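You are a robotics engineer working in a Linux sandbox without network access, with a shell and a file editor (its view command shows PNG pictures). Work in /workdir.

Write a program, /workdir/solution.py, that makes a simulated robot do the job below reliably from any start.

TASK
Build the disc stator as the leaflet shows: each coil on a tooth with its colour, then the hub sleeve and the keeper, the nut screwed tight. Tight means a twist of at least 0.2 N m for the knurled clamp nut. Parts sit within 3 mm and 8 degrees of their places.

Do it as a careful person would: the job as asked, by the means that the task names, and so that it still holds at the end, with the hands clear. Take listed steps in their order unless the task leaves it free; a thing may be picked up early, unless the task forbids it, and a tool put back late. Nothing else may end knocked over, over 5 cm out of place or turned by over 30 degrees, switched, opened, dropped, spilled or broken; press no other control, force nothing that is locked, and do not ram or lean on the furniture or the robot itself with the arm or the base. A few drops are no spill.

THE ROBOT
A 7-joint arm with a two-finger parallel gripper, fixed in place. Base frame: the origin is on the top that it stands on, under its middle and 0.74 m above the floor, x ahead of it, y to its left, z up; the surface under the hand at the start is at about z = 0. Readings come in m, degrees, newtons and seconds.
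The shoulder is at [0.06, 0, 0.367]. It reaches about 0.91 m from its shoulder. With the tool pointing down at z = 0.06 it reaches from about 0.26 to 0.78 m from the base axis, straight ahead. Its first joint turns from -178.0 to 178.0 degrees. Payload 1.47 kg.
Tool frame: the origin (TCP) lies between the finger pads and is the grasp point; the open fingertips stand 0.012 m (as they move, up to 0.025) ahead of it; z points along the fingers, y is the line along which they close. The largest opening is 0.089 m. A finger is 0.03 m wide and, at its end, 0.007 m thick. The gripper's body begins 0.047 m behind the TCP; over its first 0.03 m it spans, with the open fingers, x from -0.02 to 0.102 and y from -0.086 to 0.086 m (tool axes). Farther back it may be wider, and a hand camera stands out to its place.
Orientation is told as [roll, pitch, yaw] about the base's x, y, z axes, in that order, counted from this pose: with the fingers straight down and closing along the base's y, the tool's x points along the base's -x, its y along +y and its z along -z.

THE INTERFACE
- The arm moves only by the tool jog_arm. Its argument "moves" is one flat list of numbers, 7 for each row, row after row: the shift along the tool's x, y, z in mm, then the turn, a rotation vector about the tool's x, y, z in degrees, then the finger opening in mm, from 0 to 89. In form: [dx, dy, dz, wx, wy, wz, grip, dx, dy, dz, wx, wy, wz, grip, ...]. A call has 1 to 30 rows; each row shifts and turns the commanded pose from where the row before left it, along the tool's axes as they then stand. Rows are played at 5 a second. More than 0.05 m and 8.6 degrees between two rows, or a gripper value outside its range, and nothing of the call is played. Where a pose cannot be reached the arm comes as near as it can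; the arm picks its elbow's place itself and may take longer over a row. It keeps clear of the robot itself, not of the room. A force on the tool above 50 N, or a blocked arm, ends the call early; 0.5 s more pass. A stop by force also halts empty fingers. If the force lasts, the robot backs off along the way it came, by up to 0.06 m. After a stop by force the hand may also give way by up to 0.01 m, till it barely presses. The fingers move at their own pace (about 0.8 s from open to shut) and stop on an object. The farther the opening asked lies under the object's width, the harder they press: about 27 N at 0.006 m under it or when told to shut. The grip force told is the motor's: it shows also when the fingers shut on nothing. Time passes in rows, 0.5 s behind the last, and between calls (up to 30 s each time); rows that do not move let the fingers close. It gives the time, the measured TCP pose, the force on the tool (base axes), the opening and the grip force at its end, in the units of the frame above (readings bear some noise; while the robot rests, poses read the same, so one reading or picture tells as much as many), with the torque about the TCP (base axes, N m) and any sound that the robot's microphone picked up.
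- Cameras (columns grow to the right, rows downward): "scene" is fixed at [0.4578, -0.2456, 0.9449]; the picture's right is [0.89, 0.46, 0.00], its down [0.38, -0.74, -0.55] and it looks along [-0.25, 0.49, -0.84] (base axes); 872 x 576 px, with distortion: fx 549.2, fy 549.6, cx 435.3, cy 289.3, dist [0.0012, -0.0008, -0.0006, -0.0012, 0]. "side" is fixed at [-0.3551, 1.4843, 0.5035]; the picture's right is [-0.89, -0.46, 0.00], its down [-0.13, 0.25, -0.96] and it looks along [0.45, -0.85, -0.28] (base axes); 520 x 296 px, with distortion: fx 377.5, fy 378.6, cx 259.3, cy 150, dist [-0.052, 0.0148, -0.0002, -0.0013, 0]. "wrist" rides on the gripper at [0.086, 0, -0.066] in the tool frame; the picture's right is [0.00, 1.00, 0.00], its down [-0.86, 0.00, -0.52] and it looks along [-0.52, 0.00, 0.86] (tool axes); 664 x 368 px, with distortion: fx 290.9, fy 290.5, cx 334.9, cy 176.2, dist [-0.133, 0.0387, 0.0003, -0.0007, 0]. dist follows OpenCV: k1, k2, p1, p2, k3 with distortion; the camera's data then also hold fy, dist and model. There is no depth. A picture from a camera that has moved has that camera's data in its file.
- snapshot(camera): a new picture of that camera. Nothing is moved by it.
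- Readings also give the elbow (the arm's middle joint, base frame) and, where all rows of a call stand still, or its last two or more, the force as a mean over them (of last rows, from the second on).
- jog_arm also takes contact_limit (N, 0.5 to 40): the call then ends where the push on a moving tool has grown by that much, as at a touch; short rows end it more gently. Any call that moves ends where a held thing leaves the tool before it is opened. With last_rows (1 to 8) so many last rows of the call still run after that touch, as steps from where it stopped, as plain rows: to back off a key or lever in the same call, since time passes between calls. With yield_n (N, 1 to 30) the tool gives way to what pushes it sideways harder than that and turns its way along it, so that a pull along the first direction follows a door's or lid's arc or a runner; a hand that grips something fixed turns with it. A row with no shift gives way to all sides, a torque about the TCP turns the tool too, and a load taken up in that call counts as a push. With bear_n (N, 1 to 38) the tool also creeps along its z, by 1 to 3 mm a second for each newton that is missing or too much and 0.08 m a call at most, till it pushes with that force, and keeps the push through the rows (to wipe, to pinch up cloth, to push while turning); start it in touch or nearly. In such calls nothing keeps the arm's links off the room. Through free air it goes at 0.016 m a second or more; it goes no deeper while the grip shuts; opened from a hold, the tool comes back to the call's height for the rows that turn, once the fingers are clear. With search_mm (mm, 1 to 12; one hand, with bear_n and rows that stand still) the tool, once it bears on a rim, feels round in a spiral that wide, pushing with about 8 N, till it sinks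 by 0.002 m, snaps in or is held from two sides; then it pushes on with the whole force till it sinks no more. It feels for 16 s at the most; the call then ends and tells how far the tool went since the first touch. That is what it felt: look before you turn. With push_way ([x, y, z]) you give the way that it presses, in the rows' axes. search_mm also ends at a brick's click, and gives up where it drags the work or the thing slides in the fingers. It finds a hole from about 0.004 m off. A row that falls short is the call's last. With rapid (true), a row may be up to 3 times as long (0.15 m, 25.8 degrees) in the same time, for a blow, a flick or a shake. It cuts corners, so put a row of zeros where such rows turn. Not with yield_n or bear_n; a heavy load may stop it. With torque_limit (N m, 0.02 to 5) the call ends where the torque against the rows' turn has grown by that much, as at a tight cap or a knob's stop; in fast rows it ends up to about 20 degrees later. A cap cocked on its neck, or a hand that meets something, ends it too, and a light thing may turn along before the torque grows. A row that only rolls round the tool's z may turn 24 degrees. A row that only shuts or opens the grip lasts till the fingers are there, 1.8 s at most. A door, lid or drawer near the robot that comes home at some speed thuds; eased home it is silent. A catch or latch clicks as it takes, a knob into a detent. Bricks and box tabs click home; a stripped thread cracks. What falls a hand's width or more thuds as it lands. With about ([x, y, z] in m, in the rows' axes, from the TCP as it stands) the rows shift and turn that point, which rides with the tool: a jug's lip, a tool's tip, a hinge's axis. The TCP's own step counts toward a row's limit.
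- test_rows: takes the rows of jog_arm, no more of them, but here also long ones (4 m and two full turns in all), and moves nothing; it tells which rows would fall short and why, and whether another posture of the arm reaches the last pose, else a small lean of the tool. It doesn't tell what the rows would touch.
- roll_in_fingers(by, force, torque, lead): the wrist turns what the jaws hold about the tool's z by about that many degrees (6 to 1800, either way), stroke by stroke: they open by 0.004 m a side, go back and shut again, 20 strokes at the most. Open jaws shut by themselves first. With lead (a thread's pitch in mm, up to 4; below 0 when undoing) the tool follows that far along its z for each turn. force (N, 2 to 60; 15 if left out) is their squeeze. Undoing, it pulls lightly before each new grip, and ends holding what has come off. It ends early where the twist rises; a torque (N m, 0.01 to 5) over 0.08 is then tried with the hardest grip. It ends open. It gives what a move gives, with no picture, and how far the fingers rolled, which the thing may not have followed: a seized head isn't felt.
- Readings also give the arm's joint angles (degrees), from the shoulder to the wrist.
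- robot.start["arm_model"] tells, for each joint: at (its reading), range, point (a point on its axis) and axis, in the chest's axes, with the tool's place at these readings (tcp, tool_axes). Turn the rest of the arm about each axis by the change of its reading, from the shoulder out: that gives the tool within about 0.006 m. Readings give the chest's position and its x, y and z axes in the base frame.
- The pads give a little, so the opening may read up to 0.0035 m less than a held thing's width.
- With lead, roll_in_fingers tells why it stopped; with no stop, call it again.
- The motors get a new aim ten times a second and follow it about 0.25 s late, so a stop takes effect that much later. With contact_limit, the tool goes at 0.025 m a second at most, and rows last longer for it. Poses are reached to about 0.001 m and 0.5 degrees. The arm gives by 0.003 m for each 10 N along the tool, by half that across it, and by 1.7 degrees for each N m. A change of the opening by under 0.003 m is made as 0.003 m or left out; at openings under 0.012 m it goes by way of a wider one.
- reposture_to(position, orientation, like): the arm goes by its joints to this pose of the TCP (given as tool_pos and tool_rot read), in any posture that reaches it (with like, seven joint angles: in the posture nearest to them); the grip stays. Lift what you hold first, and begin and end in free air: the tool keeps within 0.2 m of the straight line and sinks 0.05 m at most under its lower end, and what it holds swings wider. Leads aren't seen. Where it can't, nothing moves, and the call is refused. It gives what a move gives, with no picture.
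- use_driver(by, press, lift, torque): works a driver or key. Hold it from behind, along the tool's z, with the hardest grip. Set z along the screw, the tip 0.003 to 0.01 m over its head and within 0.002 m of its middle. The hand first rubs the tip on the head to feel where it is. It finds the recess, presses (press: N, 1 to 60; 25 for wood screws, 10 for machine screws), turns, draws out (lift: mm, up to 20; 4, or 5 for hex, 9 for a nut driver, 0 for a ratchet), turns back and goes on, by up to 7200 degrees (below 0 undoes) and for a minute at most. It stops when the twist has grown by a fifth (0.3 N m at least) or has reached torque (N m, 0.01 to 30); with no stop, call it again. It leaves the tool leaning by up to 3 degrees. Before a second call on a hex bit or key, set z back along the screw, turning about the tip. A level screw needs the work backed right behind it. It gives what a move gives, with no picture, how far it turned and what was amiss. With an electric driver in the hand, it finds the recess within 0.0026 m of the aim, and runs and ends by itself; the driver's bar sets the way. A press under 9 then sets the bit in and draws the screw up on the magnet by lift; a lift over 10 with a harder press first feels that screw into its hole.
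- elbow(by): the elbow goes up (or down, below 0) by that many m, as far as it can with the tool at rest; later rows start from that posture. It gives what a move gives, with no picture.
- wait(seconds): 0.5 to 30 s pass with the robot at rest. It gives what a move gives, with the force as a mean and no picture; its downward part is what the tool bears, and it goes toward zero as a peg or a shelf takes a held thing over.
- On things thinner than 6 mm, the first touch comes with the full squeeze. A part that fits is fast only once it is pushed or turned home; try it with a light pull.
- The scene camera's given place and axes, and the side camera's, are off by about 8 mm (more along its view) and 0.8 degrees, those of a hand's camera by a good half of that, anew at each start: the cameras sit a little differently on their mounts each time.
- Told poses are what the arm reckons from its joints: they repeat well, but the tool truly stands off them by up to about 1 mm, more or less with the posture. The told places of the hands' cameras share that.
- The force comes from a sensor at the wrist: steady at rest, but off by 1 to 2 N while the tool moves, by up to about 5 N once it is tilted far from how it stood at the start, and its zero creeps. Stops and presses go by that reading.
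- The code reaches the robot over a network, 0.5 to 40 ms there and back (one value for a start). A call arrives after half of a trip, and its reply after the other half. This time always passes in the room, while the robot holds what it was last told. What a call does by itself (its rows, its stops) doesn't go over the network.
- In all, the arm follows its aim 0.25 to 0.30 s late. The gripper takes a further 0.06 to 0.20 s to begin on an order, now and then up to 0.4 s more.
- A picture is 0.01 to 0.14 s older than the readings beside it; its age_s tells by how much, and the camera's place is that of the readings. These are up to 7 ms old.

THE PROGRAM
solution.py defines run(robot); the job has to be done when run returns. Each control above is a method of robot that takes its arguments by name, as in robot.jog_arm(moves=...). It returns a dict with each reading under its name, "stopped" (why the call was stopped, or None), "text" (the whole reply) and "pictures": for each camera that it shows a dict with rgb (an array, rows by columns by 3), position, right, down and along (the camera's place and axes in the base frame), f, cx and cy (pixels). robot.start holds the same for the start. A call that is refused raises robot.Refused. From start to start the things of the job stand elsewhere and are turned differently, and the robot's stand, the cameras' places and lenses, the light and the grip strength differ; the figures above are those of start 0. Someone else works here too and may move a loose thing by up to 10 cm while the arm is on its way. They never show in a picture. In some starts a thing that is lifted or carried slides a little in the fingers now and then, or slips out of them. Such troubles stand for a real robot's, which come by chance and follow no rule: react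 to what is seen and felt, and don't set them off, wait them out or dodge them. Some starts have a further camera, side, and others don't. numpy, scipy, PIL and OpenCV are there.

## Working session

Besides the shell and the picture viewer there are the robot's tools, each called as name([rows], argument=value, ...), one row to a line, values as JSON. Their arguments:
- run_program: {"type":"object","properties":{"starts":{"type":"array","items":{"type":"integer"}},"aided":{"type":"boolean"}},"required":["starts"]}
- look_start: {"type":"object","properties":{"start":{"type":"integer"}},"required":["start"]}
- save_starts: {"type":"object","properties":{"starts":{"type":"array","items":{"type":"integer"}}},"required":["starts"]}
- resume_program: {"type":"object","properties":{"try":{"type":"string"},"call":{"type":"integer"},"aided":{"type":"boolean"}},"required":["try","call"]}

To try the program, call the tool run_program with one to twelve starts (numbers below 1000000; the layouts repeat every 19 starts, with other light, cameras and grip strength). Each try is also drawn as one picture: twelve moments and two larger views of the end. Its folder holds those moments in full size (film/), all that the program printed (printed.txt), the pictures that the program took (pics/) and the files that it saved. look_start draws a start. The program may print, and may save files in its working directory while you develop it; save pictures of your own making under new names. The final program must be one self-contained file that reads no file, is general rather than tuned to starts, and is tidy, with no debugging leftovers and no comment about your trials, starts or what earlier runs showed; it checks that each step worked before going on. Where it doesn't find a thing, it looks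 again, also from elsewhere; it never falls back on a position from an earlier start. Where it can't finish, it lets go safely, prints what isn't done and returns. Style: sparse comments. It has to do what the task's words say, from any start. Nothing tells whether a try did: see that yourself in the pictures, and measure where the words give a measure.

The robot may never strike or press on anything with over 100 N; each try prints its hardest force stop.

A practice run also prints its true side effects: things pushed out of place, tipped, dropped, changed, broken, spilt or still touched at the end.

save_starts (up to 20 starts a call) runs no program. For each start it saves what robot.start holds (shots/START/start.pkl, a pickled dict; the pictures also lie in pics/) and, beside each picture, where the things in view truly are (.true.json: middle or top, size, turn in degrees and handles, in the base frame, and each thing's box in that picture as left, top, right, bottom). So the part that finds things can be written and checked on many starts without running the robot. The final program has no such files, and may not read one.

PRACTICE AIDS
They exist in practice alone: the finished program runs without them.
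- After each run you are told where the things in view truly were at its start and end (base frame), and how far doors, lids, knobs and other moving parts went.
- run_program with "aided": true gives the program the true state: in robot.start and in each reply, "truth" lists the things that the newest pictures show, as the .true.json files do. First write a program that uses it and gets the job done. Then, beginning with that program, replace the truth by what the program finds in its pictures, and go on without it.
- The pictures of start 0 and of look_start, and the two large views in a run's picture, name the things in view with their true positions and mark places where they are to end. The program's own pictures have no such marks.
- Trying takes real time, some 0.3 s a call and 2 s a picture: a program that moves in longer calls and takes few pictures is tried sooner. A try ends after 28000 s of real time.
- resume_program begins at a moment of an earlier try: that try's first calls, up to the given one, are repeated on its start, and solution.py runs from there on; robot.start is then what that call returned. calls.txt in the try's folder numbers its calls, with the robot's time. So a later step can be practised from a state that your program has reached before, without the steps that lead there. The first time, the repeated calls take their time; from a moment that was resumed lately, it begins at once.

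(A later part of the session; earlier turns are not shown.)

```bash
cd /workdir; ls; ls dev runs; cat dev/cam.py; cat dev/base.py; cat solution.py | head -80
```

```text
dev
pics
runs
shots
solution.py
start0
v
dev:
base.py
cal0.npy
cal7.npy
cal7b.npy
cam.py
sheet.py
summ.py
t1.py
t2.py
t3.py
t4.py
t5.py
t6.py
t7.py
t8.py
t9.py

runs:
002_start7
003_start7
004_start7
005_start7
006_start0
007_start7
import pickle, json, numpy as np, cv2
class Cam:
    def __init__(s,p):
        s.rgb=p.get('rgb'); s.c=np.array(p['position'],float); s.R=np.array([p['right'],p['down'],p['along']],float)
        s.K=np.array([[p['f'],0,p['cx']],[0,p.get('fy',p['f']),p['cy']],[0,0,1]]); s.dist=np.array(p.get('dist',np.zeros(5)),float)
    def px(s,P):
        q=(np.asarray(P,float)-s.c)@s.R.T; z=np.maximum(q[...,2],1e-3); x=q[...,0]/z; y=q[...,1]/z
        k1,k2,p1,p2,k3=s.dist; r=x*x+y*y; g=1+r*(k1+r*(k2+r*k3))
        return np.stack([s.K[0,0]*(x*g+2*p1*x*y+p2*(r+2*x*x))+s.K[0,2], s.K[1,1]*(y*g+p1*(r+2*y*y)+2*p2*x*y)+s.K[1,2]],-1)
    def ray(s,uv):
        uv=np.asarray(uv,float); n=cv2.undistortPointsIter(uv.reshape(-1,1,2),s.K,s.dist,None,None,(3,30,1e-9)).reshape(uv.shape)
        return np.concatenate([n,np.ones(n.shape[:-1]+(1,))],-1)@s.R
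    def on(s,uv,z):
        r=s.ray(uv); return s.c+r*((z-s.c[2])/r[...,2:])
    def top(s,x0,x1,y0,y1,z,res):
        X,Y=np.meshgrid(np.arange(x0,x1,res),np.arange(y1,y0,-res)); uv=s.px(np.stack([X,Y,np.full_like(X,z)],-1)).astype(np.float32)
        return cv2.remap(s.rgb,uv[...,0],uv[...,1],cv2.INTER_CUBIC)
def start(s): return pickle.load(open(f'/workdir/shots/{s}/start.pkl','rb'))
def truth(s):
    th={}
    for c in start(s)['pictures']:
        for x in json.load(open(f'/workdir/shots/{s}/pics/000_{c}.true.json'))['things']: th[(x['name'],tuple(x['centre']))]=x
    return list(th.values())
def show(im,name='a',gain=1.3): cv2.imwrite(f'/workdir/v/{name}.png',np.clip(im[...,::-1]*gain,0,255).astype(np.uint8))
def grid(ims,n):
    ims=list(ims)
    while len(ims)%n: ims.append(np.zeros_like(ims[0]))
    return np.vstack([np.hstack(ims[i:i+n]) for i in range(0,len(ims),n)])
import time, pickle, os
import numpy as np, cv2
from scipy.spatial.transform import Rotation as Rot
R0=np.diag([-1.,1,-1])
def rot_of(rpy): return Rot.from_euler('xyz',rpy,degrees=True).as_matrix()@R0
def down(yaw): return rot_of([0,0,yaw])
class Arm:
    def __init__(s,robot):
        s.r=robot; s.take(robot.start); s.grip=89; s.sync(); s.k=0
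    def sync(s): s.cp=s.p.copy(); s.cR=s.R.copy()
    def take(s,d):
        s.d=d; s.p=np.array(d['tool_pos']); s.R=rot_of(d['tool_rot']); return d
    def rows(s,p,R,grip,step=0.045,ang=8):
        rv=Rot.from_matrix(s.cR.T@R).as_rotvec()
        n=max(1,int(np.ceil(max(np.linalg.norm(p-s.cp)/step,np.degrees(np.linalg.norm(rv))/ang))))
        out=[];Rk=s.cR
        for i in range(n):
            out+=list(Rk.T@(p-s.cp)/n*1000)+list(np.degrees(rv)/n)+[grip]
            Rk=Rk@Rot.from_rotvec(rv/n).as_matrix()
        return [float(x) for x in out]
    def log(s,tag,t=None):
        d=s.d
        print(tag,d['tool_pos'],d['tool_rot'],'F',d['ft_force'],'w',d['grip_width'],d['grip_force'],(d['stopped'] or '')[:70],'t',d['time_s'])
    def go(s,p,R=None,grip=None,step=0.045,**k):
        if grip is not None: s.grip=grip
        if R is None: R=s.cR
        p=np.array(p,float)
        d=s.take(s.r.jog_arm(moves=s.rows(p,R,s.grip,step),**k))
        s.cp=p; s.cR=R
        if k or d['stopped'] or grip is not None: s.log('go')
        if d['stopped']: s.sync()
        return d
    def snap(s,cam='wrist',name=None):
        e=s.r.snapshot(camera=cam); pickle.dump({**s.d,**e},open('%s.pkl'%(name or 's%02d'%s.k),'wb')); s.k+=1
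        return e
    def az(s,p): return np.degrees(np.arctan2(p[1],p[0]-0.06))
    def goyaw(s,p,yaw,grip=None):
        p=np.array(p,float); y0=np.degrees(np.arctan2(s.cR[0,1]*-1,s.cR[1,1])); w=lambda a:(a+180)%360-180
        j0=w(s.az(s.cp)-y0-180); j1=w(s.az(p)-yaw-180); p0=s.cp.copy()
        n=int(abs(j1-j0)//100)+1
        for i in range(1,n+1):
            q=p0+(p-p0)*i/n; s.go(q,down(s.az(q)-180-(j0+(j1-j0)*i/n)),grip)
    def truth(s,name,near):
        T=[t for t in s.d['truth'] if t['name']==name]
        return min(T,key=lambda t:np.linalg.norm(np.array(t['centre'][:2])-near[:2]))
import time, pickle, os
import numpy as np, cv2
from scipy.spatial.transform import Rotation as Rot
R0=np.diag([-1.,1,-1])
def rot_of(rpy): return Rot.from_euler('xyz',rpy,degrees=True).as_matrix()@R0
def down(yaw): return rot_of([0,0,yaw])
class Arm:
    def __init__(s,robot):
        s.r=robot; s.take(robot.start); s.grip=89; s.sync(); s.k=0
    def sync(s): s.cp=s.p.copy(); s.cR=s.R.copy()
    def take(s,d):
        s.d=d; s.p=np.array(d['tool_pos']); s.R=rot_of(d['tool_rot']); return d
    def rows(s,p,R,grip,step=0.045,ang=8):
        rv=Rot.from_matrix(s.cR.T@R).as_rotvec()
        n=max(1,int(np.ceil(max(np.linalg.norm(p-s.cp)/step,np.degrees(np.linalg.norm(rv))/ang))))
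        out=[];Rk=s.cR
        for i in range(n):
            out+=list(Rk.T@(p-s.cp)/n*1000)+list(np.degrees(rv)/n)+[grip]
            Rk=Rk@Rot.from_rotvec(rv/n).as_matrix()
        return [float(x) for x in out]
    def log(s,tag,t=None):
        d=s.d
        print(tag,d['tool_pos'],d['tool_rot'],'F',d['ft_force'],'w',d['grip_width'],d['grip_force'],(d['stopped'] or '')[:70],'t',d['time_s'])
    def go(s,p,R=None,grip=None,step=0.045,**k):
        if grip is not None: s.grip=grip
        if R is None: R=s.cR
        p=np.array(p,float)
        d=s.take(s.r.jog_arm(moves=s.rows(p,R,s.grip,step),**k))
        s.cp=p; s.cR=R
        if k or d['stopped'] or grip is not None: s.log('go')
        if d['stopped']: s.sync()
        return d
    def snap(s,cam='wrist',name=None):
        e=s.r.snapshot(camera=cam); pickle.dump({**s.d,**e},open('%s.pkl'%(name or 's%02d'%s.k),'wb')); s.k+=1
        return e
    def az(s,p): return np.degrees(np.arctan2(p[1],p[0]-0.06))
    def goyaw(s,p,yaw,grip=None):
        p=np.array(p,float); y0=np.degrees(np.arctan2(s.cR[0,1]*-1,s.cR[1,1])); w=lambda a:(a+180)%360-180
        j0=w(s.az(s.cp)-y0-180); j1=w(s.az(p)-yaw-180); p0=s.cp.copy()
        n=int(abs(j1-j0)//100)+1
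        for i in range(1,n+1):
            q=p0+(p-p0)*i/n; s.go(q,down(s.az(q)-180-(j0+(j1-j0)*i/n)),grip)
    def truth(s,name,near):
        T=[t for t in s.d['truth'] if t['name']==name]
        return min(T,key=lambda t:np.linalg.norm(np.array(t['centre'][:2])-near[:2]))
def run(robot):
    a=Arm(robot)
    cam=robot.start['pictures']['scene']
    def test(p,R,tag):
        rv=np.degrees(Rot.from_matrix(a.cR.T@R).as_rotvec())
        d=robot.test_rows(moves=[float(x) for x in list(a.cR.T@(np.array(p)-a.cp)*1000)+list(rv)+[a.grip]]); print(tag,d['text'][:200])
    a.goyaw([0.3,0.32,0.25],-135)
    a.goyaw([0.33,0.1,0.2],-180,60)
    a.go([0.33,0.1,0.05])
    test([0.15,0.1,0.05],a.cR,'in, camera outward')
    test([0.33,0.1,-0.1],a.cR,'into table')
    a.go([0.33,0.1,0.2]); a.goyaw([0.1,0.36,0.2],-90);a.go([0.1,0.36,0.05])
    test([0.1,0.15,0.05],a.cR,'in y, camera outward')
    a.goyaw([0.1,0.36,0.05],0)
    test([0.1,0.15,0.05],a.cR,'in y, finger side')
    a.go(a.cp,grip=89)
    test([0.1,0.15,0.05],a.cR,'in y, finger side 89')
    a.goyaw([0.1,0.36,0.05],45)
    test([0.1,0.15,0.05],a.cR,'in y, 45')
    a.goyaw([0.1,0.4,0.2],-90)
    p=np.array([0.15,0.55,0.22])
    v=cam['position']-(p+[0,0,0.08]); v/=np.linalg.norm(v); print(v)
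    z=np.array([0,0,-1.]); z-=v*(z@v); z/=np.linalg.norm(z)
    a.goyaw(p,-90)
    z=Rot.from_rotvec(np.cross([0,0,-1],z)*0.9).apply([0,0,-1]); x=v-z*(v@z); x/=np.linalg.norm(x)
    R=np.c_[x,np.cross(z,x),z]
    a.go(p,R); a.snap('scene','g0'); a.go(p,R,56); a.snap('scene','g1'); a.go(p,R@Rot.from_rotvec([0,0,np.pi/2]).as_matrix()); a.snap('scene','g2'); a.log('')
    a.go(p,R,36); a.snap('scene','g3')
    d=a.take(robot.elbow(by=0.2)); print(d['text'])
    d=a.take(robot.reposture_to(position=[0.3,0.3,0.3],orientation=[0,0,-130],like=[50,0,0,130,0,50,0])); print(d['text'])
```

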